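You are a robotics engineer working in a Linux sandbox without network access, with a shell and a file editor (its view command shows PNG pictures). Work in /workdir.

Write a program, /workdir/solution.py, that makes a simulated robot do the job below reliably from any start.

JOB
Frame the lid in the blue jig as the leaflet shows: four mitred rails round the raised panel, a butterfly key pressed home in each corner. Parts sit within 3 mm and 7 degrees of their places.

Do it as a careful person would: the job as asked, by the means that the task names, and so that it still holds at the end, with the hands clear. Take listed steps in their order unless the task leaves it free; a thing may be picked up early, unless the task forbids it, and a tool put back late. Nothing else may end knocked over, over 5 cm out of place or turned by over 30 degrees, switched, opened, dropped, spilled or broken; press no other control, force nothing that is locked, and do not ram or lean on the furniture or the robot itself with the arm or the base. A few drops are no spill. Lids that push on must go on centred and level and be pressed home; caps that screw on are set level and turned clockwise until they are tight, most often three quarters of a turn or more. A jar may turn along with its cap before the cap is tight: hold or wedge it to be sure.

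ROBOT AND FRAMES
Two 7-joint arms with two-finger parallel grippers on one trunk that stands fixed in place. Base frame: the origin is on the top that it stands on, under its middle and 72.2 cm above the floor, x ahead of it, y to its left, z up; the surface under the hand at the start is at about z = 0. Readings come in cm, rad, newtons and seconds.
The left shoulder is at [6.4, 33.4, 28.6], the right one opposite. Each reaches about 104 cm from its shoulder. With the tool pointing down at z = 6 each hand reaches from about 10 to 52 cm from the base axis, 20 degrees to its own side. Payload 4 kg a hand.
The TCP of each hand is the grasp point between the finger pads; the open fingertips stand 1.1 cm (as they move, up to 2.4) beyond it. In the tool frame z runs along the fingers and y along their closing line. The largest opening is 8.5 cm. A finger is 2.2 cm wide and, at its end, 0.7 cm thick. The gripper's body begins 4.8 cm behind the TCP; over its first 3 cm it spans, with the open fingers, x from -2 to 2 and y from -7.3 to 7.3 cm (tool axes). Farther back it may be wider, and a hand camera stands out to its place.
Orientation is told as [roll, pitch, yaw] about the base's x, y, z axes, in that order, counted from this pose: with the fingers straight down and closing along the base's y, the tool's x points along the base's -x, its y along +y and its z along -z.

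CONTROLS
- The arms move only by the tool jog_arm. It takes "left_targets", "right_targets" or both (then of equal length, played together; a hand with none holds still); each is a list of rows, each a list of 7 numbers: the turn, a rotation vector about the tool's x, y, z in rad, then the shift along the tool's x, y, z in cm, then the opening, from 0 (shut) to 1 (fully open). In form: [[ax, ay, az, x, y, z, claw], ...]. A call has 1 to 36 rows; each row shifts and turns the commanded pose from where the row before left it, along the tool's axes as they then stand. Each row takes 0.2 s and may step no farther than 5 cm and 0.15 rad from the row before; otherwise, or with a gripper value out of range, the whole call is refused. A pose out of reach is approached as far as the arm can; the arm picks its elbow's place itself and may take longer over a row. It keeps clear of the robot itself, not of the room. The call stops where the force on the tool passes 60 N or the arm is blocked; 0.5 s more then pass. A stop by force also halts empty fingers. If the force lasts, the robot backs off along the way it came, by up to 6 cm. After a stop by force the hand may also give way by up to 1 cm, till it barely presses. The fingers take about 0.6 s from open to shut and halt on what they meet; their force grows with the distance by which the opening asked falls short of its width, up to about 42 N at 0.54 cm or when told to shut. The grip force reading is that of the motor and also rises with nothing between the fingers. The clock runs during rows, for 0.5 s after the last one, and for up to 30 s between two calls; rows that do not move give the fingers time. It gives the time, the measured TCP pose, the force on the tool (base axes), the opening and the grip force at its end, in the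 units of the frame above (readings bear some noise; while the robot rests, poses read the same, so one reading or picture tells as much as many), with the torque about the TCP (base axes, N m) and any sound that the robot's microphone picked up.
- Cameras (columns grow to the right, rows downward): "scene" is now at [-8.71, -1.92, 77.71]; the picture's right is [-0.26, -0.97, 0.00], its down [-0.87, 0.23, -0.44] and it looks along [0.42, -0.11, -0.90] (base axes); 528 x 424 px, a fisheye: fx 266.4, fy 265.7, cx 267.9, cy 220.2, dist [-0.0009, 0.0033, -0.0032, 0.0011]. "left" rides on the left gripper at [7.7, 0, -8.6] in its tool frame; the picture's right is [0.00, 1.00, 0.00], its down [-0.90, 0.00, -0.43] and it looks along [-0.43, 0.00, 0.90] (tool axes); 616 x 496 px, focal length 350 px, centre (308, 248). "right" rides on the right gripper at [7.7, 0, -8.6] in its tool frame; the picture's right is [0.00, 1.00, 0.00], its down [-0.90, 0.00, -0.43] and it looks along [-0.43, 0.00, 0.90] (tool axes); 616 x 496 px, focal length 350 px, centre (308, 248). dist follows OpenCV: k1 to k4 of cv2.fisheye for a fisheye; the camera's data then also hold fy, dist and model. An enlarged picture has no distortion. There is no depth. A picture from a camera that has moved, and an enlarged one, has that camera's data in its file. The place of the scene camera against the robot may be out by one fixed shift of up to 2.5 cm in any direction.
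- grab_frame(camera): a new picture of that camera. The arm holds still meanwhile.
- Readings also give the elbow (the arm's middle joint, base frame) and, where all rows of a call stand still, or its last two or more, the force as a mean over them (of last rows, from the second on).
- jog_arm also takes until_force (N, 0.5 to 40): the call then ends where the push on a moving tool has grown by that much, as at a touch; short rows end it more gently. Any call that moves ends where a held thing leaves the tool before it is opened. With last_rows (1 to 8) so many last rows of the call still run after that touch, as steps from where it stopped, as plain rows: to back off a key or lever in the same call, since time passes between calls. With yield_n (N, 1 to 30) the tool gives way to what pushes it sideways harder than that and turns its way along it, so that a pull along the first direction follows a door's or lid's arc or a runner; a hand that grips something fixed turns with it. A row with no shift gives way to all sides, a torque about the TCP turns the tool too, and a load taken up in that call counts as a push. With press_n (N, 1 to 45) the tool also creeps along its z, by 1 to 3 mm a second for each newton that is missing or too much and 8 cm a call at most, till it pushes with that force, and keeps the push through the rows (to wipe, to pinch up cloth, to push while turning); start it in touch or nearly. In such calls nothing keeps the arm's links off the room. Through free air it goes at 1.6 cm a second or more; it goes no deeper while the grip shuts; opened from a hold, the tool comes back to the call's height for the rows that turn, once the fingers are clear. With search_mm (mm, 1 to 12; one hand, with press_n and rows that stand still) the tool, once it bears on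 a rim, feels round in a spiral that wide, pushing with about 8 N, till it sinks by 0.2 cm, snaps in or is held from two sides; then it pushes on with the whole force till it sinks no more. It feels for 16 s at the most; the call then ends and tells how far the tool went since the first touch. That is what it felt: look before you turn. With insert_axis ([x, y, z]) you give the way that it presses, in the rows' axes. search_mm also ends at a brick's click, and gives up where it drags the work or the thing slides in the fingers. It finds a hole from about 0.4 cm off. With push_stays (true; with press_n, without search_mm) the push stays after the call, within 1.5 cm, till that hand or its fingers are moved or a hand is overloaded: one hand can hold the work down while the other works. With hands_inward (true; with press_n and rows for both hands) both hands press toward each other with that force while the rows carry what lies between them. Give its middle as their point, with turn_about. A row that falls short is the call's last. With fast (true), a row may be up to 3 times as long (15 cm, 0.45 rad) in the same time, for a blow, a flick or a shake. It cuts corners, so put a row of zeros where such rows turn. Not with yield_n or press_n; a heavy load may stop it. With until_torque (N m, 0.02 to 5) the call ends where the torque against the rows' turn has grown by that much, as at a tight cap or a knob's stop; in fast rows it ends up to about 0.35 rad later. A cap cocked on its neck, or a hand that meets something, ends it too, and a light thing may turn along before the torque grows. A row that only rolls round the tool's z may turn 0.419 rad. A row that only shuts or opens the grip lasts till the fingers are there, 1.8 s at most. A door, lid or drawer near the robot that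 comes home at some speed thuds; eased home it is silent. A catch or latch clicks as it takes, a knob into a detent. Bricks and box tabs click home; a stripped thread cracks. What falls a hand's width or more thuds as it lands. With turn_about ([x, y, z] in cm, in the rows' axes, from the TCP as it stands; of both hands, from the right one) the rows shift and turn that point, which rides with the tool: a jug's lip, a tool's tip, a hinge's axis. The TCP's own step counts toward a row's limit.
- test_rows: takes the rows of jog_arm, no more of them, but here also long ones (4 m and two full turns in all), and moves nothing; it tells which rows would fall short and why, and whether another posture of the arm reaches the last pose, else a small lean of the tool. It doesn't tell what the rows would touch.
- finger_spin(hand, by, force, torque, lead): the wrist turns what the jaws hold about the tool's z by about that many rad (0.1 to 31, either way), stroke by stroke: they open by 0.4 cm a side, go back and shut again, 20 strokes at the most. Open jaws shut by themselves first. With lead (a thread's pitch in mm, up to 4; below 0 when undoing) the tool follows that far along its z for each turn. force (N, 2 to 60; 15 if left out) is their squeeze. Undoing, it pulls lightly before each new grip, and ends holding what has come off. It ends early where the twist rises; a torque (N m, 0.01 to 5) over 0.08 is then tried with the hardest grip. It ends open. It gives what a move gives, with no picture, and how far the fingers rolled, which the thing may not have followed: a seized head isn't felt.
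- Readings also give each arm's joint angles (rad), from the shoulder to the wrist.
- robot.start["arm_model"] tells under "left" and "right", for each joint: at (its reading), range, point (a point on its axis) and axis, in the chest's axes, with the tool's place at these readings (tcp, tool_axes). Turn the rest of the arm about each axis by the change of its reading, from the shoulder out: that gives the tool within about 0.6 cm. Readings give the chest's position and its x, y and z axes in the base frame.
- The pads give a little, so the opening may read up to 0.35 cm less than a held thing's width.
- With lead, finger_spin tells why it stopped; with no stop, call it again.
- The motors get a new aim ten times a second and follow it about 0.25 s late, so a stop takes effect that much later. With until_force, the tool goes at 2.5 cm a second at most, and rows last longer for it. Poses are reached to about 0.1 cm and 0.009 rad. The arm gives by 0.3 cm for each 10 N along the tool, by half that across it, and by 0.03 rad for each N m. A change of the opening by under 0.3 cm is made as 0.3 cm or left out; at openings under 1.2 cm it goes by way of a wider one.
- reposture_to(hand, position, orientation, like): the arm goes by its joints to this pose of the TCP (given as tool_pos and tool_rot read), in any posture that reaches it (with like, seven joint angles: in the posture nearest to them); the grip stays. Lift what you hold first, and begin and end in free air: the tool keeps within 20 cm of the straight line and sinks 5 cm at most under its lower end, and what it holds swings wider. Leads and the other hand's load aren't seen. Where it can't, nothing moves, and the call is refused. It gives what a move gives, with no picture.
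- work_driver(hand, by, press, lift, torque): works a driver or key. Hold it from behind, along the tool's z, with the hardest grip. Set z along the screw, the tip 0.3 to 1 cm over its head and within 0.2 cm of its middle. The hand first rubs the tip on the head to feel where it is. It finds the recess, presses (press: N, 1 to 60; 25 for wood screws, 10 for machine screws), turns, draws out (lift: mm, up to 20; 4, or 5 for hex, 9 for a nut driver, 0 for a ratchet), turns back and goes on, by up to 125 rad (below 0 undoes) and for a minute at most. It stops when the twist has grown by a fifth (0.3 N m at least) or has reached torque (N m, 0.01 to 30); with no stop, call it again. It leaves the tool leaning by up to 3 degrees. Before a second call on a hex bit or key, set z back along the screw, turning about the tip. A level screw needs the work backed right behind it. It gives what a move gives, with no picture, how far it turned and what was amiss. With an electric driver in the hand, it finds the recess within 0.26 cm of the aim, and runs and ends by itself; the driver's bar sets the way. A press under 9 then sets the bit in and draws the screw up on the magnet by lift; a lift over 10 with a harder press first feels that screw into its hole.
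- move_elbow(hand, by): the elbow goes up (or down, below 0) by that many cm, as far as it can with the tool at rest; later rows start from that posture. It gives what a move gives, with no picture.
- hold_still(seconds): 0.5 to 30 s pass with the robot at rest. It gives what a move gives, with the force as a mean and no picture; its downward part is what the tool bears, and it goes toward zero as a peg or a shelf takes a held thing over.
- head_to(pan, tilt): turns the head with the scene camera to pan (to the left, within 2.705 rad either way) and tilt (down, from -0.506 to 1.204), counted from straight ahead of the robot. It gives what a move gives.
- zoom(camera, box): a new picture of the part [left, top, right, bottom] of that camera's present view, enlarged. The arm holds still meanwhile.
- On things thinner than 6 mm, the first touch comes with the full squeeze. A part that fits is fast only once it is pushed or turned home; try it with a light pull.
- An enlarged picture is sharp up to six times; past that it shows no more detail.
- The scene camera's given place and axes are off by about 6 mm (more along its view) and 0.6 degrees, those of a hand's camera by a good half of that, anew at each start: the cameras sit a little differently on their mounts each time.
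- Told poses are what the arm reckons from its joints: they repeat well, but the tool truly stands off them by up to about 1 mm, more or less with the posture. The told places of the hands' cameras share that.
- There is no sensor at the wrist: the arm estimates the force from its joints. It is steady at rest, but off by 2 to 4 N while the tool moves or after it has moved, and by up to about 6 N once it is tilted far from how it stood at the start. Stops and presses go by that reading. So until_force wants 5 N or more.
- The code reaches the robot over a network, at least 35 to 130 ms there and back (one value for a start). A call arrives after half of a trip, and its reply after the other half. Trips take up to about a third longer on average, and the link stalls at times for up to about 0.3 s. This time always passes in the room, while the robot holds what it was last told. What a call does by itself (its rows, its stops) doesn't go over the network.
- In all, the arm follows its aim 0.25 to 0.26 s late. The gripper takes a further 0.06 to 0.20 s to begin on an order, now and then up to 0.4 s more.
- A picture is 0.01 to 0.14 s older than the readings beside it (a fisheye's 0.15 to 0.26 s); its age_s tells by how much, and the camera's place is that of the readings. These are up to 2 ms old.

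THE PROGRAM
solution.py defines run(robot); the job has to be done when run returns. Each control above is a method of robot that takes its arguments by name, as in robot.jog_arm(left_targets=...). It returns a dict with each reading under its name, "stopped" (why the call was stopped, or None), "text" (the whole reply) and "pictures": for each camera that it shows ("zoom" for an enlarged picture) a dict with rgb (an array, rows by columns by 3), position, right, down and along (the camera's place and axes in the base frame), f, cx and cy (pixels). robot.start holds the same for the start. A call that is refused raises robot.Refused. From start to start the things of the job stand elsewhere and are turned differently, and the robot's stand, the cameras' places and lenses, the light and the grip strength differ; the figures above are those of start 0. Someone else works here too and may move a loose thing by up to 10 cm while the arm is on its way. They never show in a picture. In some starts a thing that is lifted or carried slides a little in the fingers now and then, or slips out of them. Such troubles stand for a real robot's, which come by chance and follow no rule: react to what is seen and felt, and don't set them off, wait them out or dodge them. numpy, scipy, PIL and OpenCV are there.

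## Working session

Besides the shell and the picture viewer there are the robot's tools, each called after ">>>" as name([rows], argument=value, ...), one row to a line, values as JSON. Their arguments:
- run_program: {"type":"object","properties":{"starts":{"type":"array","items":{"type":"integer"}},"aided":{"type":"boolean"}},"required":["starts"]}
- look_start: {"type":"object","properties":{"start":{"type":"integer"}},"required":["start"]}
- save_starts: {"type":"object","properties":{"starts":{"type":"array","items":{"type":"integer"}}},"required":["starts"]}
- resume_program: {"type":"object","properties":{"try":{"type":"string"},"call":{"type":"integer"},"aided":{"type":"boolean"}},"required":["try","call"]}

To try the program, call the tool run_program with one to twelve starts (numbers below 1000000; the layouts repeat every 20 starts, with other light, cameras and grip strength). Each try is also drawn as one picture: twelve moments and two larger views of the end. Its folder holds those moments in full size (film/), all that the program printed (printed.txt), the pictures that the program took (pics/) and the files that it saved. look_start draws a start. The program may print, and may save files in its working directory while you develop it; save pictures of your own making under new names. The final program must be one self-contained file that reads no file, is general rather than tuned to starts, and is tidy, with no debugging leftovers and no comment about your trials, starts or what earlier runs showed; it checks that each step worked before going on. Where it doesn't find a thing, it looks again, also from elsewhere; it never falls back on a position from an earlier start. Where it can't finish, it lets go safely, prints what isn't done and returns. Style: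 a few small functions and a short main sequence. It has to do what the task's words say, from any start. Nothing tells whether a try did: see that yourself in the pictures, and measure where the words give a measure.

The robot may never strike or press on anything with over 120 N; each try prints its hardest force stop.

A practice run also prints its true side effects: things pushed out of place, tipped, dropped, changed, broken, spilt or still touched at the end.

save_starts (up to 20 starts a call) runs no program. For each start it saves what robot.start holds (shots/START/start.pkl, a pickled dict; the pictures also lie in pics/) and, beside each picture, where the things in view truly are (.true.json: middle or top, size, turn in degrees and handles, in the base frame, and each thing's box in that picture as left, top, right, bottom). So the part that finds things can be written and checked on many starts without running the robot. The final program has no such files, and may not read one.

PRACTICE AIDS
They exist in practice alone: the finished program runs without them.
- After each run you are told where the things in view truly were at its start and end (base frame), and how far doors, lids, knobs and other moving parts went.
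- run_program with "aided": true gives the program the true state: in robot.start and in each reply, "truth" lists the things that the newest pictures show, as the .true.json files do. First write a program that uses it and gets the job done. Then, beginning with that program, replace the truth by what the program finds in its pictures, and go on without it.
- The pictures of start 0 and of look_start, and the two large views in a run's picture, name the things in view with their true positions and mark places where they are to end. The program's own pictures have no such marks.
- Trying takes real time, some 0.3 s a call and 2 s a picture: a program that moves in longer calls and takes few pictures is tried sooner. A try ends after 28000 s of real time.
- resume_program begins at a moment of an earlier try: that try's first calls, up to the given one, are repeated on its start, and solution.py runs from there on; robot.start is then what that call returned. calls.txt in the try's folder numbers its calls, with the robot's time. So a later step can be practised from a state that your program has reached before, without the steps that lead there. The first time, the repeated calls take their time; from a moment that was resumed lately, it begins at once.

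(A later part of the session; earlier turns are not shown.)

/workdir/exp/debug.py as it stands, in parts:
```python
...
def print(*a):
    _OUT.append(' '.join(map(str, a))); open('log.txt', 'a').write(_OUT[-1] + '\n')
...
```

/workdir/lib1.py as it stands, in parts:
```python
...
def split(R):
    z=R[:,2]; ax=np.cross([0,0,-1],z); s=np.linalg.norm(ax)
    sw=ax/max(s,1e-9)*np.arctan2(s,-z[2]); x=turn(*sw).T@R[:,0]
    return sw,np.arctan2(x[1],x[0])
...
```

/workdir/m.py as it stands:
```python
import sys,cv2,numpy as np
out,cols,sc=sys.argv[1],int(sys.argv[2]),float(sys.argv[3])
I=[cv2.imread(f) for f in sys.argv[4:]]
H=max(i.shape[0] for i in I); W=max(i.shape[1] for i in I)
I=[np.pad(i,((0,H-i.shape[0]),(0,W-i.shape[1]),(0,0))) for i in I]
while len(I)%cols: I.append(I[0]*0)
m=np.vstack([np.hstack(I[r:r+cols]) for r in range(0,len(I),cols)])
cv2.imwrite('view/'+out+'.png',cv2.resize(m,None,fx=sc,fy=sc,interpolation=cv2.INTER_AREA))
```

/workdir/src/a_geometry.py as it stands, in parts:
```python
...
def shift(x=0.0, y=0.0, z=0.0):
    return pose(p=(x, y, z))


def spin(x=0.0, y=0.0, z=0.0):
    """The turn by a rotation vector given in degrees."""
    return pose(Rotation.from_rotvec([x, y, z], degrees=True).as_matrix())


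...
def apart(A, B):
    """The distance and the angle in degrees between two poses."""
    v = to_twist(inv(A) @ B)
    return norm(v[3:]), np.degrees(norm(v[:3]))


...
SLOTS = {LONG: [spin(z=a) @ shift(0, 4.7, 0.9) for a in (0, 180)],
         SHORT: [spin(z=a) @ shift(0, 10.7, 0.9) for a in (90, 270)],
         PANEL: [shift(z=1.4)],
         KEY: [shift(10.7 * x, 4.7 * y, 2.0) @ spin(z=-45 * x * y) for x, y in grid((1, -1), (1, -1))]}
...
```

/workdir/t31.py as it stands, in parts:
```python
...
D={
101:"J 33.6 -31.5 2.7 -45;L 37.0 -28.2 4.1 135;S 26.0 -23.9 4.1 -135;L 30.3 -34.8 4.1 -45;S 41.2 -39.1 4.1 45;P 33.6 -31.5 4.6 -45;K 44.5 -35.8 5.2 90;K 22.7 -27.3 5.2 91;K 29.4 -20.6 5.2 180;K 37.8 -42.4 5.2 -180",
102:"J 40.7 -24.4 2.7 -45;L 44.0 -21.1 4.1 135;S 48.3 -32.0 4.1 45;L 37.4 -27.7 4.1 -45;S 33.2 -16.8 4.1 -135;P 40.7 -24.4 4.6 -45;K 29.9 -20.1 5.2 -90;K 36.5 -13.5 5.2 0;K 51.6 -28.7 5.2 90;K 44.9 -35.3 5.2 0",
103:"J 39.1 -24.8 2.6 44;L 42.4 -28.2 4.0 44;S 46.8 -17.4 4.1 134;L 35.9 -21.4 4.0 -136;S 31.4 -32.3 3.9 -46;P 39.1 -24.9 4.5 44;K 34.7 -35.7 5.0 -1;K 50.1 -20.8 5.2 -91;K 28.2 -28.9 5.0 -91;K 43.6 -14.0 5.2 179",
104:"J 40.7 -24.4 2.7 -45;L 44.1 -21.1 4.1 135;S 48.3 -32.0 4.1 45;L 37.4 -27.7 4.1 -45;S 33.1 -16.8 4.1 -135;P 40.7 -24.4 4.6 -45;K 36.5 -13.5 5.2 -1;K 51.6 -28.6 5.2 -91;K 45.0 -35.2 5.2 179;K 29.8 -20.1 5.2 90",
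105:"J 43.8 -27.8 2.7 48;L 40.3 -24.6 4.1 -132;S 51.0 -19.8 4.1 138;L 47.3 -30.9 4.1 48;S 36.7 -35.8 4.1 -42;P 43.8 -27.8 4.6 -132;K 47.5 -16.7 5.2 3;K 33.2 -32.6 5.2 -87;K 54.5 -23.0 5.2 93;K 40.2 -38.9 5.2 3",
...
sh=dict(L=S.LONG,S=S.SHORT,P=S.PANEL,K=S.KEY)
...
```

>>> run_program(starts=[111,112,113,114,115,116,117,118,119,120])

```text
start 111: the program ran to its end; ended at 593 s after 321 calls; force stops 0; side effects: none; picture: runs/038_start111/film.png
truly, at the start (base frame, cm): blue framing jig middle [44.2, -27.9, 2.7], turned -45.0 degrees; long mitred rail middle [29.8, -13.3, 2.1], turned 45.0 degrees; short mitred rail middle [15.4, -7.4, 2.1], turned 45.0 degrees; long mitred rail middle [24.7, -8.2, 2.1], turned 45.0 degrees; short mitred rail middle [23.4, 8.2, 2.1], turned -35.0 degrees; raised pine panel middle [58.0, -44.6, 2.6], turned 45.0 degrees; maple butterfly key middle [57.2, -62.7, 1.2], turned -124.0 degrees; maple butterfly key middle [61.6, -60.4, 2.4], turned 45.0 degrees; maple butterfly key middle [74.4, -50.5, 2.4], turned -147.0 degrees; maple butterfly key middle [65.0, -50.3, 2.4], turned -175.0 degrees; framed lid leaflet middle [65.7, -6.4, 13.3], turned -45.0 degrees; lid parts board middle [46.3, -25.8, 0.6], turned -45.0 degrees
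truly, at the end (base frame, cm): blue framing jig middle [44.2, -27.9, 2.7], turned -45.0 degrees; long mitred rail middle [40.9, -31.3, 4.1], turned -45.0 degrees; short mitred rail middle [36.6, -20.4, 4.1], turned -135.0 degrees; long mitred rail middle [47.6, -24.6, 4.1], turned 135.0 degrees; short mitred rail middle [51.8, -35.5, 4.1], turned 45.0 degrees; raised pine panel middle [44.2, -27.9, 4.6], turned -45.0 degrees; maple butterfly key middle [48.5, -38.9, 5.2], turned 180.0 degrees; maple butterfly key middle [55.1, -32.2, 5.2], turned 90.0 degrees; maple butterfly key middle [39.9, -17.0, 5.2], turned 0.0 degrees; maple butterfly key middle [33.3, -23.7, 5.2], turned -89.0 degrees; lid parts board middle [46.3, -25.8, 0.6], turned -45.0 degrees; framed lid leaflet middle [65.7, -6.4, 13.3], turned -45.0 degrees
Trying again: the long rail slipped out
Trying again: the short rail slipped out
The lid is framed.

start 112: the program ran to its end; ended at 582 s after 313 calls; force stops 0; side effects: none; picture: runs/038_start112/film.png
truly, at the start (base frame, cm): blue framing jig middle [42.8, -31.3, 2.7], turned -7.0 degrees; long mitred rail middle [22.8, -13.3, 2.1], turned 45.0 degrees; short mitred rail middle [8.3, -7.4, 2.1], turned 45.0 degrees; long mitred rail middle [20.2, -7.3, 2.1], turned -133.0 degrees; short mitred rail middle [16.6, 7.3, 2.1], turned -86.0 degrees; raised pine panel middle [52.6, -57.4, 2.6], turned -139.0 degrees; maple butterfly key middle [63.0, -56.8, 2.4], turned 109.0 degrees; maple butterfly key middle [40.9, -55.8, 1.2], turned -61.0 degrees; maple butterfly key middle [62.6, -41.4, 2.4], turned -179.0 degrees; maple butterfly key middle [60.7, -47.3, 2.4], turned 105.0 degrees; framed lid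 leaflet middle [58.7, -6.4, 13.3], turned -45.0 degrees; lid parts board middle [39.2, -25.8, 0.6], turned -45.0 degrees
truly, at the end (base frame, cm): blue framing jig middle [42.9, -31.3, 2.7], turned -7.0 degrees; long mitred rail middle [42.3, -35.9, 4.1], turned -7.0 degrees; short mitred rail middle [53.5, -32.6, 4.1], turned 83.0 degrees; long mitred rail middle [43.4, -26.6, 4.1], turned 173.0 degrees; short mitred rail middle [32.3, -29.9, 4.1], turned -97.0 degrees; raised pine panel middle [42.9, -31.3, 4.6], turned 173.0 degrees; maple butterfly key middle [32.8, -25.2, 5.2], turned 38.0 degrees; maple butterfly key middle [52.9, -37.3, 5.2], turned -143.0 degrees; maple butterfly key middle [54.1, -27.9, 5.2], turned -52.0 degrees; maple butterfly key middle [31.7, -34.6, 5.2], turned 128.0 degrees; lid parts board middle [39.2, -25.8, 0.6], turned -45.0 degrees; framed lid leaflet middle [58.7, -6.4, 13.3], turned -45.0 degrees
Trying again: the panel slipped out
The lid is framed.

start 113: the program ran to its end; ended at 513 s after 289 calls; force stops 0; side effects: none; picture: runs/038_start113/film.png
truly, at the start (base frame, cm): blue framing jig middle [38.3, -27.0, 2.7], turned 127.0 degrees; long mitred rail middle [22.8, -13.3, 2.1], turned 45.0 degrees; short mitred rail middle [8.3, -7.4, 2.1], turned 45.0 degrees; long mitred rail middle [17.7, -8.2, 2.1], turned 45.0 degrees; short mitred rail middle [29.2, 8.1, 1.9], turned 169.0 degrees; raised pine panel middle [50.9, -44.6, 2.6], turned 45.0 degrees; maple butterfly key middle [53.9, -60.8, 2.4], turned 32.0 degrees; maple butterfly key middle [64.4, -63.9, 1.2], turned -58.0 degrees; maple butterfly key middle [63.5, -44.3, 2.4], turned 88.0 degrees; maple butterfly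 key middle [68.0, -50.8, 2.4], turned -133.0 degrees; framed lid leaflet middle [58.7, -6.4, 13.3], turned -45.0 degrees; lid parts board middle [39.2, -25.8, 0.6], turned -45.0 degrees
truly, at the end (base frame, cm): blue framing jig middle [38.3, -27.0, 2.7], turned 127.0 degrees; long mitred rail middle [42.1, -24.2, 4.1], turned 127.0 degrees; short mitred rail middle [44.9, -35.5, 4.1], turned 37.0 degrees; long mitred rail middle [34.7, -29.9, 4.1], turned -53.0 degrees; short mitred rail middle [31.9, -18.5, 4.1], turned -142.0 degrees; raised pine panel middle [38.3, -27.0, 4.6], turned -53.0 degrees; maple butterfly key middle [41.2, -38.4, 5.2], turned 172.0 degrees; maple butterfly key middle [28.2, -21.4, 5.2], turned -98.0 degrees; maple butterfly key middle [35.6, -15.7, 5.2], turned 173.0 degrees; maple butterfly key middle [48.7, -32.7, 5.2], turned -97.0 degrees; lid parts board middle [39.2, -25.8, 0.6], turned -45.0 degrees; framed lid leaflet middle [58.7, -6.4, 13.3], turned -45.0 degrees
The lid is framed.

start 114: the program ran to its end; ended at 550 s after 295 calls; force stops 0; side effects: none; picture: runs/038_start114/film.png
truly, at the start (base frame, cm): blue framing jig middle [40.7, -24.4, 2.7], turned -45.0 degrees; long mitred rail middle [26.3, -9.8, 2.1], turned 45.0 degrees; short mitred rail middle [11.9, -3.8, 2.1], turned 45.0 degrees; long mitred rail middle [21.2, -4.7, 2.1], turned 45.0 degrees; short mitred rail middle [26.3, 15.1, 2.1], turned -94.0 degrees; raised pine panel middle [54.4, -41.0, 2.6], turned 45.0 degrees; maple butterfly key middle [63.6, -52.8, 2.4], turned -39.0 degrees; maple butterfly key middle [65.0, -61.5, 1.2], turned 19.0 degrees; maple butterfly key middle [72.3, -54.8, 0.7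], turned -133.0 degrees; maple butterfly key middle [69.1, -46.9, 2.4], turned -40.0 degrees; framed lid leaflet middle [62.2, -2.9, 13.3], turned -45.0 degrees; lid parts board middle [42.8, -22.3, 0.6], turned -45.0 degrees
truly, at the end (base frame, cm): blue framing jig middle [40.7, -24.4, 2.7], turned -45.0 degrees; long mitred rail middle [44.0, -21.1, 4.1], turned 135.0 degrees; short mitred rail middle [48.2, -32.0, 4.1], turned 45.0 degrees; long mitred rail middle [37.4, -27.8, 4.1], turned -45.0 degrees; short mitred rail middle [33.2, -16.8, 4.1], turned -135.0 degrees; raised pine panel middle [40.7, -24.4, 4.6], turned -45.0 degrees; maple butterfly key middle [29.8, -20.2, 5.2], turned -91.0 degrees; maple butterfly key middle [51.6, -28.7, 5.2], turned 90.0 degrees; maple butterfly key middle [44.9, -35.3, 5.2], turned 180.0 degrees; maple butterfly key middle [36.5, -13.5, 5.2], turned 0.0 degrees; lid parts board middle [42.8, -22.3, 0.6], turned -45.0 degrees; framed lid leaflet middle [62.2, -2.9, 13.3], turned -45.0 degrees
The lid is framed.

start 115: the program ran to its end; ended at 476 s after 273 calls; force stops 0; side effects: none; picture: runs/038_start115/film.png
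truly, at the start (base frame, cm): blue framing jig middle [40.7, -24.4, 2.7], turned -45.0 degrees; long mitred rail middle [26.3, -9.8, 2.1], turned 45.0 degrees; short mitred rail middle [11.9, -3.8, 2.1], turned 45.0 degrees; long mitred rail middle [22.1, -2.9, 2.1], turned -140.0 degrees; short mitred rail middle [18.6, 9.0, 2.1], turned 109.0 degrees; raised pine panel middle [54.4, -41.0, 2.6], turned 45.0 degrees; maple butterfly key middle [54.9, -54.9, 2.4], turned 12.0 degrees; maple butterfly key middle [50.3, -56.2, 1.2], turned -80.0 degrees; maple butterfly key middle [63.8, -41.8, 2.4], turned 126.0 degrees; maple butterfly key middle [71.3, -41.1, 2.4], turned 94.0 degrees; framed lid leaflet middle [62.2, -2.9, 13.3], turned -44.0 degrees; lid parts board middle [42.8, -22.3, 0.6], turned -45.0 degrees
truly, at the end (base frame, cm): blue framing jig middle [40.7, -24.4, 2.7], turned -45.0 degrees; long mitred rail middle [37.3, -27.7, 4.1], turned -45.0 degrees; short mitred rail middle [48.3, -32.0, 4.1], turned 45.0 degrees; long mitred rail middle [44.0, -21.0, 4.1], turned 135.0 degrees; short mitred rail middle [33.1, -16.8, 4.1], turned -135.0 degrees; raised pine panel middle [40.7, -24.4, 4.6], turned -45.0 degrees; maple butterfly key middle [29.7, -20.2, 5.2], turned 90.0 degrees; maple butterfly key middle [36.4, -13.5, 5.2], turned 0.0 degrees; maple butterfly key middle [51.6, -28.6, 5.2], turned 90.0 degrees; maple butterfly key middle [44.9, -35.3, 5.2], turned -180.0 degrees; lid parts board middle [42.8, -22.3, 0.6], turned -45.0 degrees; framed lid leaflet middle [62.2, -2.9, 13.3], turned -44.0 degrees
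The lid is framed.

start 116: the program ran to its end; ended at 515 s after 290 calls; force stops 0; side effects: none; picture: runs/038_start116/film.png
truly, at the start (base frame, cm): blue framing jig middle [42.1, -24.2, 2.7], turned 8.0 degrees; long mitred rail middle [26.3, -9.8, 2.1], turned 45.0 degrees; short mitred rail middle [11.9, -3.8, 2.1], turned 45.0 degrees; long mitred rail middle [21.2, -4.7, 2.1], turned 45.0 degrees; short mitred rail middle [33.0, 12.2, 1.8], turned 1.0 degrees; raised pine panel middle [54.4, -41.0, 2.6], turned 45.0 degrees; maple butterfly key middle [52.0, -51.1, 2.4], turned -123.0 degrees; maple butterfly key middle [57.8, -62.5, 1.2], turned 110.0 degrees; maple butterfly key middle [71.2, -53.6, 0.7], turned 167.0 degrees; maple butterfly key middle [68.6, -47.1, 2.4], turned -87.0 degrees; framed lid leaflet middle [62.2, -2.8, 13.3], turned -45.0 degrees; lid parts board middle [42.8, -22.3, 0.6], turned -45.0 degrees
truly, at the end (base frame, cm): blue framing jig middle [42.2, -24.2, 2.7], turned 8.0 degrees; long mitred rail middle [41.5, -19.5, 4.1], turned -172.0 degrees; short mitred rail middle [52.8, -22.7, 4.1], turned 98.0 degrees; long mitred rail middle [42.9, -28.9, 4.1], turned 8.0 degrees; short mitred rail middle [31.6, -25.7, 4.1], turned -82.0 degrees; raised pine panel middle [42.2, -24.2, 4.6], turned 8.0 degrees; maple butterfly key middle [32.2, -30.4, 5.2], turned -36.0 degrees; maple butterfly key middle [53.4, -27.4, 5.2], turned 53.0 degrees; maple butterfly key middle [52.1, -18.0, 5.2], turned -37.0 degrees; maple butterfly key middle [30.9, -21.1, 5.2], turned -127.0 degrees; lid parts board middle [42.8, -22.3, 0.6], turned -45.0 degrees; framed lid leaflet middle [62.2, -2.8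, 13.3], turned -45.0 degrees
The lid is framed.

start 117: the program ran to its end; ended at 600 s after 329 calls; force stops 0; side effects: none; picture: runs/038_start117/film.png
truly, at the start (base frame, cm): blue framing jig middle [40.7, -24.4, 2.7], turned -45.0 degrees; long mitred rail middle [26.3, -9.8, 2.1], turned 45.0 degrees; short mitred rail middle [27.4, -35.1, 0.9], turned -12.0 degrees; long mitred rail middle [21.2, -4.7, 2.1], turned 45.0 degrees; short mitred rail middle [27.6, 16.2, 2.0], turned -133.0 degrees; raised pine panel middle [60.8, -62.3, 2.4], turned -109.0 degrees; maple butterfly key middle [46.4, -54.6, 1.2], turned -148.0 degrees; maple butterfly key middle [49.6, -54.0, 0.7], turned -61.0 degrees; maple butterfly key middle [65.8, -44.5, 2.4], turned 145.0 degrees; maple butterfly key middle [72.8, -44.3, 2.4], turned -118.0 degrees; framed lid leaflet middle [62.2, -2.8, 13.3], turned -45.0 degrees; lid parts board middle [42.8, -22.3, 0.6], turned -45.0 degrees
truly, at the end (base frame, cm): blue framing jig middle [40.7, -24.4, 2.7], turned -45.0 degrees; long mitred rail middle [44.0, -21.1, 4.1], turned 135.0 degrees; short mitred rail middle [48.3, -32.0, 4.1], turned 45.0 degrees; long mitred rail middle [37.3, -27.7, 4.1], turned -45.0 degrees; short mitred rail middle [33.1, -16.8, 4.1], turned -135.0 degrees; raised pine panel middle [40.7, -24.4, 4.6], turned 135.0 degrees; maple butterfly key middle [29.7, -20.1, 5.2], turned -90.0 degrees; maple butterfly key middle [51.6, -28.7, 5.2], turned 90.0 degrees; maple butterfly key middle [36.4, -13.5, 5.2], turned 180.0 degrees; maple butterfly key middle [44.9, -35.3, 5.2], turned 0.0 degrees; lid parts board middle [42.8, -22.3, 0.6], turned -45.0 degrees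; framed lid leaflet middle [62.2, -2.8, 13.3], turned -45.0 degrees
Trying again: the panel doesn't sit right
The lid is framed.

start 118: the program ran to its end; ended at 657 s after 360 calls; force stops 0; side effects: none; picture: runs/038_start118/film.png
truly, at the start (base frame, cm): blue framing jig middle [44.2, -27.9, 2.7], turned -45.0 degrees; long mitred rail middle [29.8, -13.3, 2.1], turned 45.0 degrees; short mitred rail middle [15.4, -7.4, 2.1], turned 45.0 degrees; long mitred rail middle [33.2, -0.1, 2.1], turned 37.0 degrees; short mitred rail middle [29.3, 13.1, 2.1], turned 3.0 degrees; raised pine panel middle [58.0, -44.6, 2.6], turned 45.0 degrees; maple butterfly key middle [61.4, -59.5, 2.4], turned -132.0 degrees; maple butterfly key middle [55.0, -62.0, 0.7], turned 151.0 degrees; maple butterfly key middle [70.0, -41.3, 2.4], turned 164.0 degrees; maple butterfly key middle [71.0, -51.4, 2.4], turned -148.0 degrees; framed lid leaflet middle [65.7, -6.4, 13.3], turned -45.0 degrees; lid parts board middle [46.3, -25.8, 0.6], turned -45.0 degrees
truly, at the end (base frame, cm): blue framing jig middle [44.2, -27.9, 2.7], turned -45.0 degrees; long mitred rail middle [40.9, -31.3, 4.1], turned -45.0 degrees; short mitred rail middle [51.8, -35.5, 4.1], turned 45.0 degrees; long mitred rail middle [47.6, -24.6, 4.1], turned 135.0 degrees; short mitred rail middle [36.6, -20.4, 4.1], turned -135.0 degrees; raised pine panel middle [44.2, -28.0, 4.6], turned -45.0 degrees; maple butterfly key middle [39.9, -17.1, 5.2], turned 0.0 degrees; maple butterfly key middle [33.3, -23.7, 5.2], turned 90.0 degrees; maple butterfly key middle [48.4, -38.8, 5.2], turned -180.0 degrees; maple butterfly key middle [55.1, -32.2, 5.2], turned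 -90.0 degrees; lid parts board middle [46.3, -25.8, 0.6], turned -45.0 degrees; framed lid leaflet middle [65.7, -6.4, 13.3], turned -45.0 degrees
Trying again: the short rail has moved
Trying again: the key slipped out
Trying again: the key slipped out
The lid is framed.

start 119: the program ran to its end; ended at 526 s after 294 calls; force stops 0; side effects: none; picture: runs/038_start119/film.png
truly, at the start (base frame, cm): blue framing jig middle [37.1, -27.9, 2.7], turned -45.0 degrees; long mitred rail middle [25.9, -12.9, 2.1], turned 46.0 degrees; short mitred rail middle [8.3, -7.4, 2.1], turned 45.0 degrees; long mitred rail middle [17.7, -8.2, 2.1], turned 45.0 degrees; short mitred rail middle [26.1, 11.6, 1.6], turned -45.0 degrees; raised pine panel middle [41.2, -52.2, 2.5], turned 40.0 degrees; maple butterfly key middle [62.7, -57.2, 2.4], turned -78.0 degrees; maple butterfly key middle [60.2, -48.2, 2.4], turned -144.0 degrees; maple butterfly key middle [65.3, -52.6, 2.4], turned 15.0 degrees; framed lid leaflet middle [58.7, -6.4, 13.3], turned -45.0 degrees; lid parts board middle [39.2, -25.8, 0.6], turned -45.0 degrees
truly, at the end (base frame, cm): blue framing jig middle [37.1, -27.9, 2.7], turned -45.0 degrees; long mitred rail middle [40.5, -24.6, 4.1], turned 135.0 degrees; short mitred rail middle [44.7, -35.5, 4.1], turned 45.0 degrees; long mitred rail middle [33.8, -31.3, 4.1], turned -45.0 degrees; short mitred rail middle [29.6, -20.4, 4.1], turned -135.0 degrees; raised pine panel middle [37.1, -28.0, 4.6], turned -45.0 degrees; maple butterfly key middle [32.9, -17.1, 5.2], turned 0.0 degrees; maple butterfly key middle [41.4, -38.9, 5.2], turned 180.0 degrees; maple butterfly key middle [48.0, -32.2, 5.2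], turned -90.0 degrees; maple butterfly key middle [26.2, -23.8, 5.2], turned 90.0 degrees; lid parts board middle [39.2, -25.8, 0.6], turned -45.0 degrees; framed lid leaflet middle [58.7, -6.4, 13.3], turned -45.0 degrees
The lid is framed.

start 120: the program ran to its end; ended at 565 s after 309 calls; force stops 0; side effects: none; picture: runs/038_start120/film.png
truly, at the start (base frame, cm): blue framing jig middle [37.4, -26.5, 2.7], turned -148.0 degrees; long mitred rail middle [27.2, -12.5, 2.1], turned -131.0 degrees; short mitred rail middle [8.3, -7.4, 2.1], turned 45.0 degrees; long mitred rail middle [17.7, -8.2, 2.1], turned 45.0 degrees; short mitred rail middle [27.2, 10.3, 1.8], turned -26.0 degrees; raised pine panel middle [50.9, -44.6, 2.6], turned 45.0 degrees; maple butterfly key middle [54.2, -49.0, 2.4], turned -2.0 degrees; maple butterfly key middle [44.4, -55.9, 1.2], turned -117.0 degrees; maple butterfly key middle [65.5, -58.5, 0.7], turned 11.0 degrees; maple butterfly key middle [69.0, -52.5, 2.4], turned 177.0 degrees; framed lid leaflet middle [58.7, -6.4, 13.3], turned -45.0 degrees; lid parts board middle [39.2, -25.8, 0.6], turned -45.0 degrees
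truly, at the end (base frame, cm): blue framing jig middle [37.4, -26.5, 2.7], turned -148.0 degrees; long mitred rail middle [34.9, -22.5, 4.1], turned -148.0 degrees; short mitred rail middle [46.5, -20.8, 4.1], turned 122.0 degrees; long mitred rail middle [40.0, -30.5, 4.1], turned 32.0 degrees; short mitred rail middle [28.4, -32.3, 4.1], turned -58.0 degrees; raised pine panel middle [37.5, -26.5, 4.6], turned 32.0 degrees; maple butterfly key middle [25.9, -28.4, 5.2], turned 78.0 degrees; maple butterfly key middle [30.9, -36.3, 5.2], turned 167.0 degrees; maple butterfly key middle [49.0, -24.7, 5.2], turned -102.0 degrees; maple butterfly key middle [44.0, -16.8, 5.2], turned -12.0 degrees; lid parts board middle [39.2, -25.8, 0.6], turned -45.0 degrees; framed lid leaflet middle [58.7, -6.4, 13.3], turned -45.0 degrees
The lid is framed.
```

```bash
cd /workdir && cat > t32.py <<'E'
import numpy as np, solution as S
from t31 import D, sh
D.update({
111:"J 44.2 -27.9 2.7 -45;L 40.9 -31.3 4.1 -45;S 36.6 -20.4 4.1 -135;L 47.6 -24.6 4.1 135;S 51.8 -35.5 4.1 45;P 44.2 -27.9 4.6 -45;K 48.5 -38.9 5.2 180;K 55.1 -32.2 5.2 90;K 39.9 -17.0 5.2 0;K 33.3 -23.7 5.2 -89",
112:"J 42.9 -31.3 2.7 -7;L 42.3 -35.9 4.1 -7;S 53.5 -32.6 4.1 83;L 43.4 -26.6 4.1 173;S 32.3 -29.9 4.1 -97;P 42.9 -31.3 4.6 173;K 32.8 -25.2 5.2 38;K 52.9 -37.3 5.2 -143;K 54.1 -27.9 5.2 -52;K 31.7 -34.6 5.2 128",
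113:"J 38.3 -27.0 2.7 127;L 42.1 -24.2 4.1 127;S 44.9 -35.5 4.1 37;L 34.7 -29.9 4.1 -53;S 31.9 -18.5 4.1 -142;P 38.3 -27.0 4.6 -53;K 41.2 -38.4 5.2 172;K 28.2 -21.4 5.2 -98;K 35.6 -15.7 5.2 173;K 48.7 -32.7 5.2 -97",
114:"J 40.7 -24.4 2.7 -45;L 44.0 -21.1 4.1 135;S 48.2 -32.0 4.1 45;L 37.4 -27.8 4.1 -45;S 33.2 -16.8 4.1 -135;P 40.7 -24.4 4.6 -45;K 29.8 -20.2 5.2 -91;K 51.6 -28.7 5.2 90;K 44.9 -35.3 5.2 180;K 36.5 -13.5 5.2 0",
115:"J 40.7 -24.4 2.7 -45;L 37.3 -27.7 4.1 -45;S 48.3 -32.0 4.1 45;L 44.0 -21.0 4.1 135;S 33.1 -16.8 4.1 -135;P 40.7 -24.4 4.6 -45;K 29.7 -20.2 5.2 90;K 36.4 -13.5 5.2 0;K 51.6 -28.6 5.2 90;K 44.9 -35.3 5.2 -180",
116:"J 42.2 -24.2 2.7 8;L 41.5 -19.5 4.1 -172;S 52.8 -22.7 4.1 98;L 42.9 -28.9 4.1 8;S 31.6 -25.7 4.1 -82;P 42.2 -24.2 4.6 8;K 32.2 -30.4 5.2 -36;K 53.4 -27.4 5.2 53;K 52.1 -18.0 5.2 -37;K 30.9 -21.1 5.2 -127",
117:"J 40.7 -24.4 2.7 -45;L 44.0 -21.1 4.1 135;S 48.3 -32.0 4.1 45;L 37.3 -27.7 4.1 -45;S 33.1 -16.8 4.1 -135;P 40.7 -24.4 4.6 135;K 29.7 -20.1 5.2 -90;K 51.6 -28.7 5.2 90;K 36.4 -13.5 5.2 180;K 44.9 -35.3 5.2 0",
118:"J 44.2 -27.9 2.7 -45;L 40.9 -31.3 4.1 -45;S 51.8 -35.5 4.1 45;L 47.6 -24.6 4.1 135;S 36.6 -20.4 4.1 -135;P 44.2 -28.0 4.6 -45;K 39.9 -17.1 5.2 0;K 33.3 -23.7 5.2 90;K 48.4 -38.8 5.2 -180;K 55.1 -32.2 5.2 -90",
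119:"J 37.1 -27.9 2.7 -45;L 40.5 -24.6 4.1 135;S 44.7 -35.5 4.1 45;L 33.8 -31.3 4.1 -45;S 29.6 -20.4 4.1 -135;P 37.1 -28.0 4.6 -45;K 32.9 -17.1 5.2 0;K 41.4 -38.9 5.2 180;K 48.0 -32.2 5.2 -90;K 26.2 -23.8 5.2 90",
120:"J 37.4 -26.5 2.7 -148;L 34.9 -22.5 4.1 -148;S 46.5 -20.8 4.1 122;L 40.0 -30.5 4.1 32;S 28.4 -32.3 4.1 -58;P 37.5 -26.5 4.6 32;K 25.9 -28.4 5.2 78;K 30.9 -36.3 5.2 167;K 49.0 -24.7 5.2 -102;K 44.0 -16.8 5.2 -12"})
for k,s in D.items():
    e=[(t.split()[0],*map(float,t.split()[1:])) for t in s.split(';')]
    J=S.shift(e[0][1],e[0][2],e[0][3]+.5)@S.spin(z=e[0][4]); used=set(); w=[]; rails=[]
    for n,x,y,z,a in e[1:]:
        T=S.shift(x,y,z)@S.spin(z=a)
        d,an,i=min((*S.apart(J@P,T),i) for i,P in enumerate(S.SLOTS[sh[n]]))
        used.add((n,i)); w.append((d,min(an,180-an)))
        if n in 'LS': rails.append(round(an))
    print(k,len(used),'places; worst %.1f mm %.0f deg'%(10*max(a for a,b in w),max(b for a,b in w)),'raw rail angles',rails)
E
python t32.py
python m.py ends 5 0.48 $(for d in runs/037_start1* runs/038_start1*; do ls $d/pics/*_right.png | tail -2 | head -1; done); ls runs/038_start117/pics | grep png | tr '\n' ' '
```

```text
101 9 places; worst 0.8 mm 1 deg raw rail angles [180, 180, 180, 180]
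102 9 places; worst 1.1 mm 0 deg raw rail angles [180, 180, 180, 180]
103 9 places; worst 1.4 mm 0 deg raw rail angles [180, 180, 180, 180]
104 9 places; worst 1.1 mm 1 deg raw rail angles [180, 180, 180, 180]
105 9 places; worst 0.8 mm 0 deg raw rail angles [180, 180, 180, 180]
106 9 places; worst 1.2 mm 0 deg raw rail angles [180, 180, 180, 180]
107 9 places; worst 1.2 mm 0 deg raw rail angles [180, 180, 180, 180]
108 9 places; worst 1.2 mm 0 deg raw rail angles [180, 180, 180, 180]
109 9 places; worst 1.0 mm 1 deg raw rail angles [180, 180, 180, 180]
110 9 places; worst 1.4 mm 1 deg raw rail angles [180, 180, 180, 180]
111 9 places; worst 1.2 mm 1 deg raw rail angles [180, 180, 180, 180]
112 9 places; worst 1.4 mm 1 deg raw rail angles [180, 180, 180, 180]
113 9 places; worst 2.2 mm 1 deg raw rail angles [180, 180, 180, 179]
114 9 places; worst 0.8 mm 1 deg raw rail angles [180, 180, 180, 180]
115 9 places; worst 1.2 mm 0 deg raw rail angles [180, 180, 180, 180]
116 9 places; worst 0.8 mm 1 deg raw rail angles [180, 180, 180, 180]
117 9 places; worst 1.2 mm 0 deg raw rail angles [180, 180, 180, 180]
118 9 places; worst 1.1 mm 0 deg raw rail angles [180, 180, 180, 180]
119 9 places; worst 1.4 mm 0 deg raw rail angles [180, 180, 180, 180]
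120 9 places; worst 2.3 mm 1 deg raw rail angles [180, 180, 180, 180]
000_left.png 000_right.png 000_scene.png 012_right.png 014_right.png 017_right.png 019_right.png 022_right.png 024_right.png 027_right.png 031_right.png 034_right.png 038_right.png 045_right.png 047_right.png 061_right.png 064_right.png 067_right.png 071_right.png 078_right.png 080_right.png 093_right.png 097_right.png 100_right.png 103_right.png 110_right.png 112_right.png 124_right.png 127_right.png 130_right.png 134_right.png 141_right.png 143_right.png 155_right.png 158_right.png 161_right.png 164_right.png 171_right.png 173_right.png 193_right.png 195_right.png 198_right.png 200_right.png 203_right.png 205_right.png 209_right.png 214_right.png 216_right.png 232_zoom.png 235_zoom.png 238_zoom.png 242_zoom.png 246_zoom.png 248_zoom.png 262_zoom.png 264_zoom.png 267_zoom.png 271_zoom.png 275_zoom.png 277_zoom.png 290_zoom.png 293_zoom.png 296_zoom.png 300_zoom.png 304_zoom.png 310_zoom.png 312_zoom.png 315_zoom.png 320_zoom.png 322_zoom.png 324_zoom.png 338_zoom.png 340_zoom.png 343_zoom.png 347_zoom.png 350_zoom.png 352_zoom.png 366_right.png 368_right.png 370_right.png 
```

View /workdir/view/ends.png

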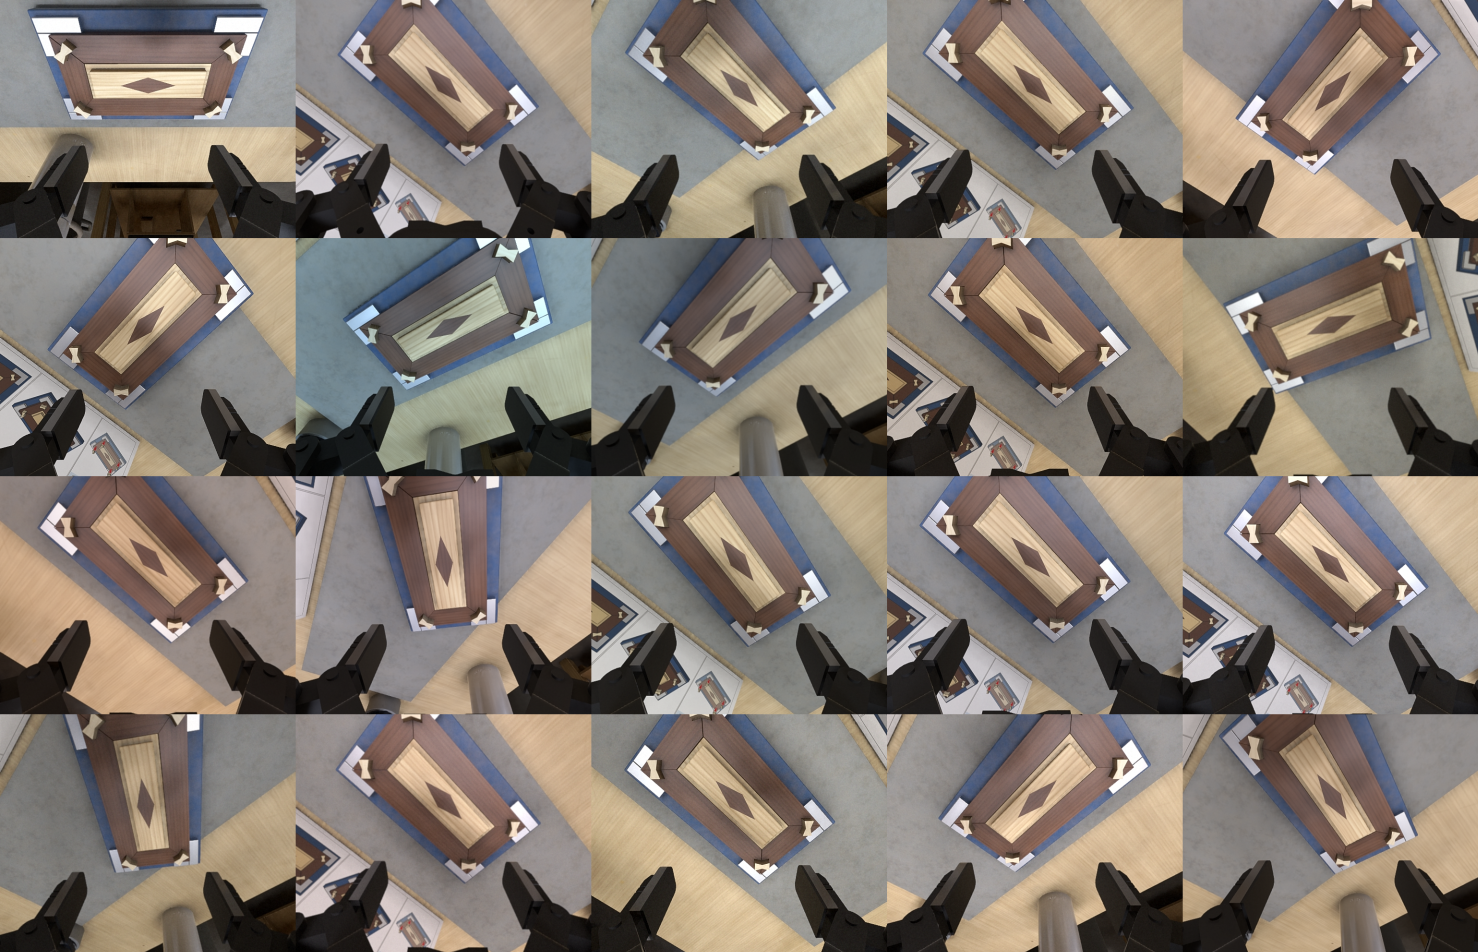

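```bash
cd /workdir && P=runs/038_start117/pics; python m.py s117 4 0.6 $(for n in 161 164 171 173 195 198 203 205 209 214 216 366; do echo $P/${n}_right.png; done)
```

```text
(no output)
```

View /workdir/view/s117.png

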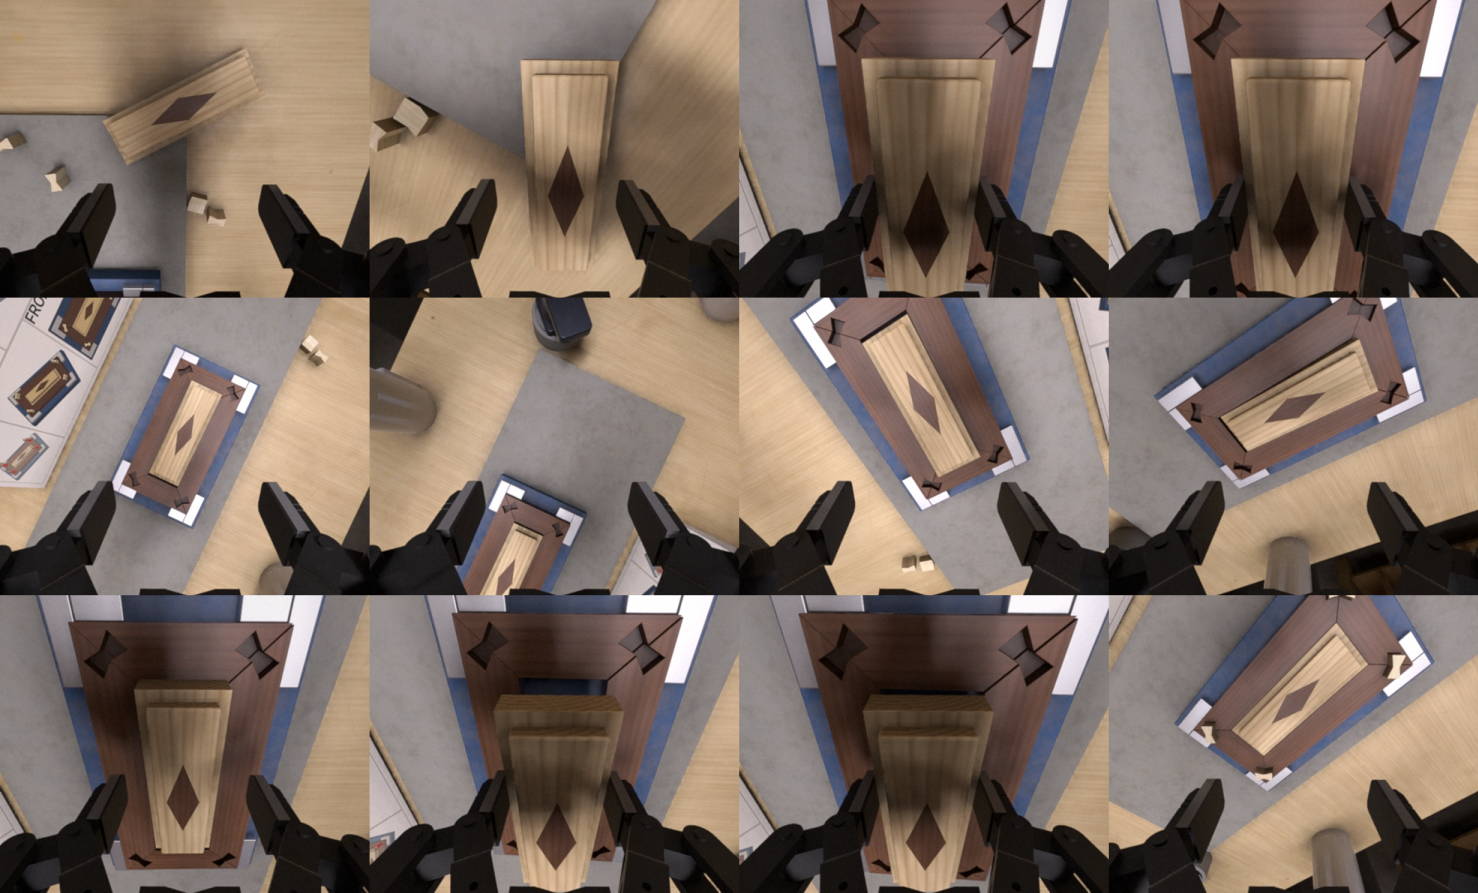

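```bash
cd /workdir && md5sum solution.py runs/037_start101/solution.py runs/038_start120/solution.py; cat runs/03[78]_start1*/printed.txt | grep -v "^\s*$" | sed 's/^[^A-Za-z]*//' | sort | uniq -c
```

```text
2a5070b3c47990d4ae5d3bfd6bacb79f  solution.py
2a5070b3c47990d4ae5d3bfd6bacb79f  runs/037_start101/solution.py
2a5070b3c47990d4ae5d3bfd6bacb79f  runs/038_start120/solution.py
     20 The lid is framed.
      1 Trying again: the key has moved
      7 Trying again: the key slipped out
      1 Trying again: the long rail slipped out
      1 Trying again: the panel doesn't sit right
      1 Trying again: the panel has moved
      1 Trying again: the panel slipped out
      1 Trying again: the short rail has moved
      2 Trying again: the short rail slipped out
```

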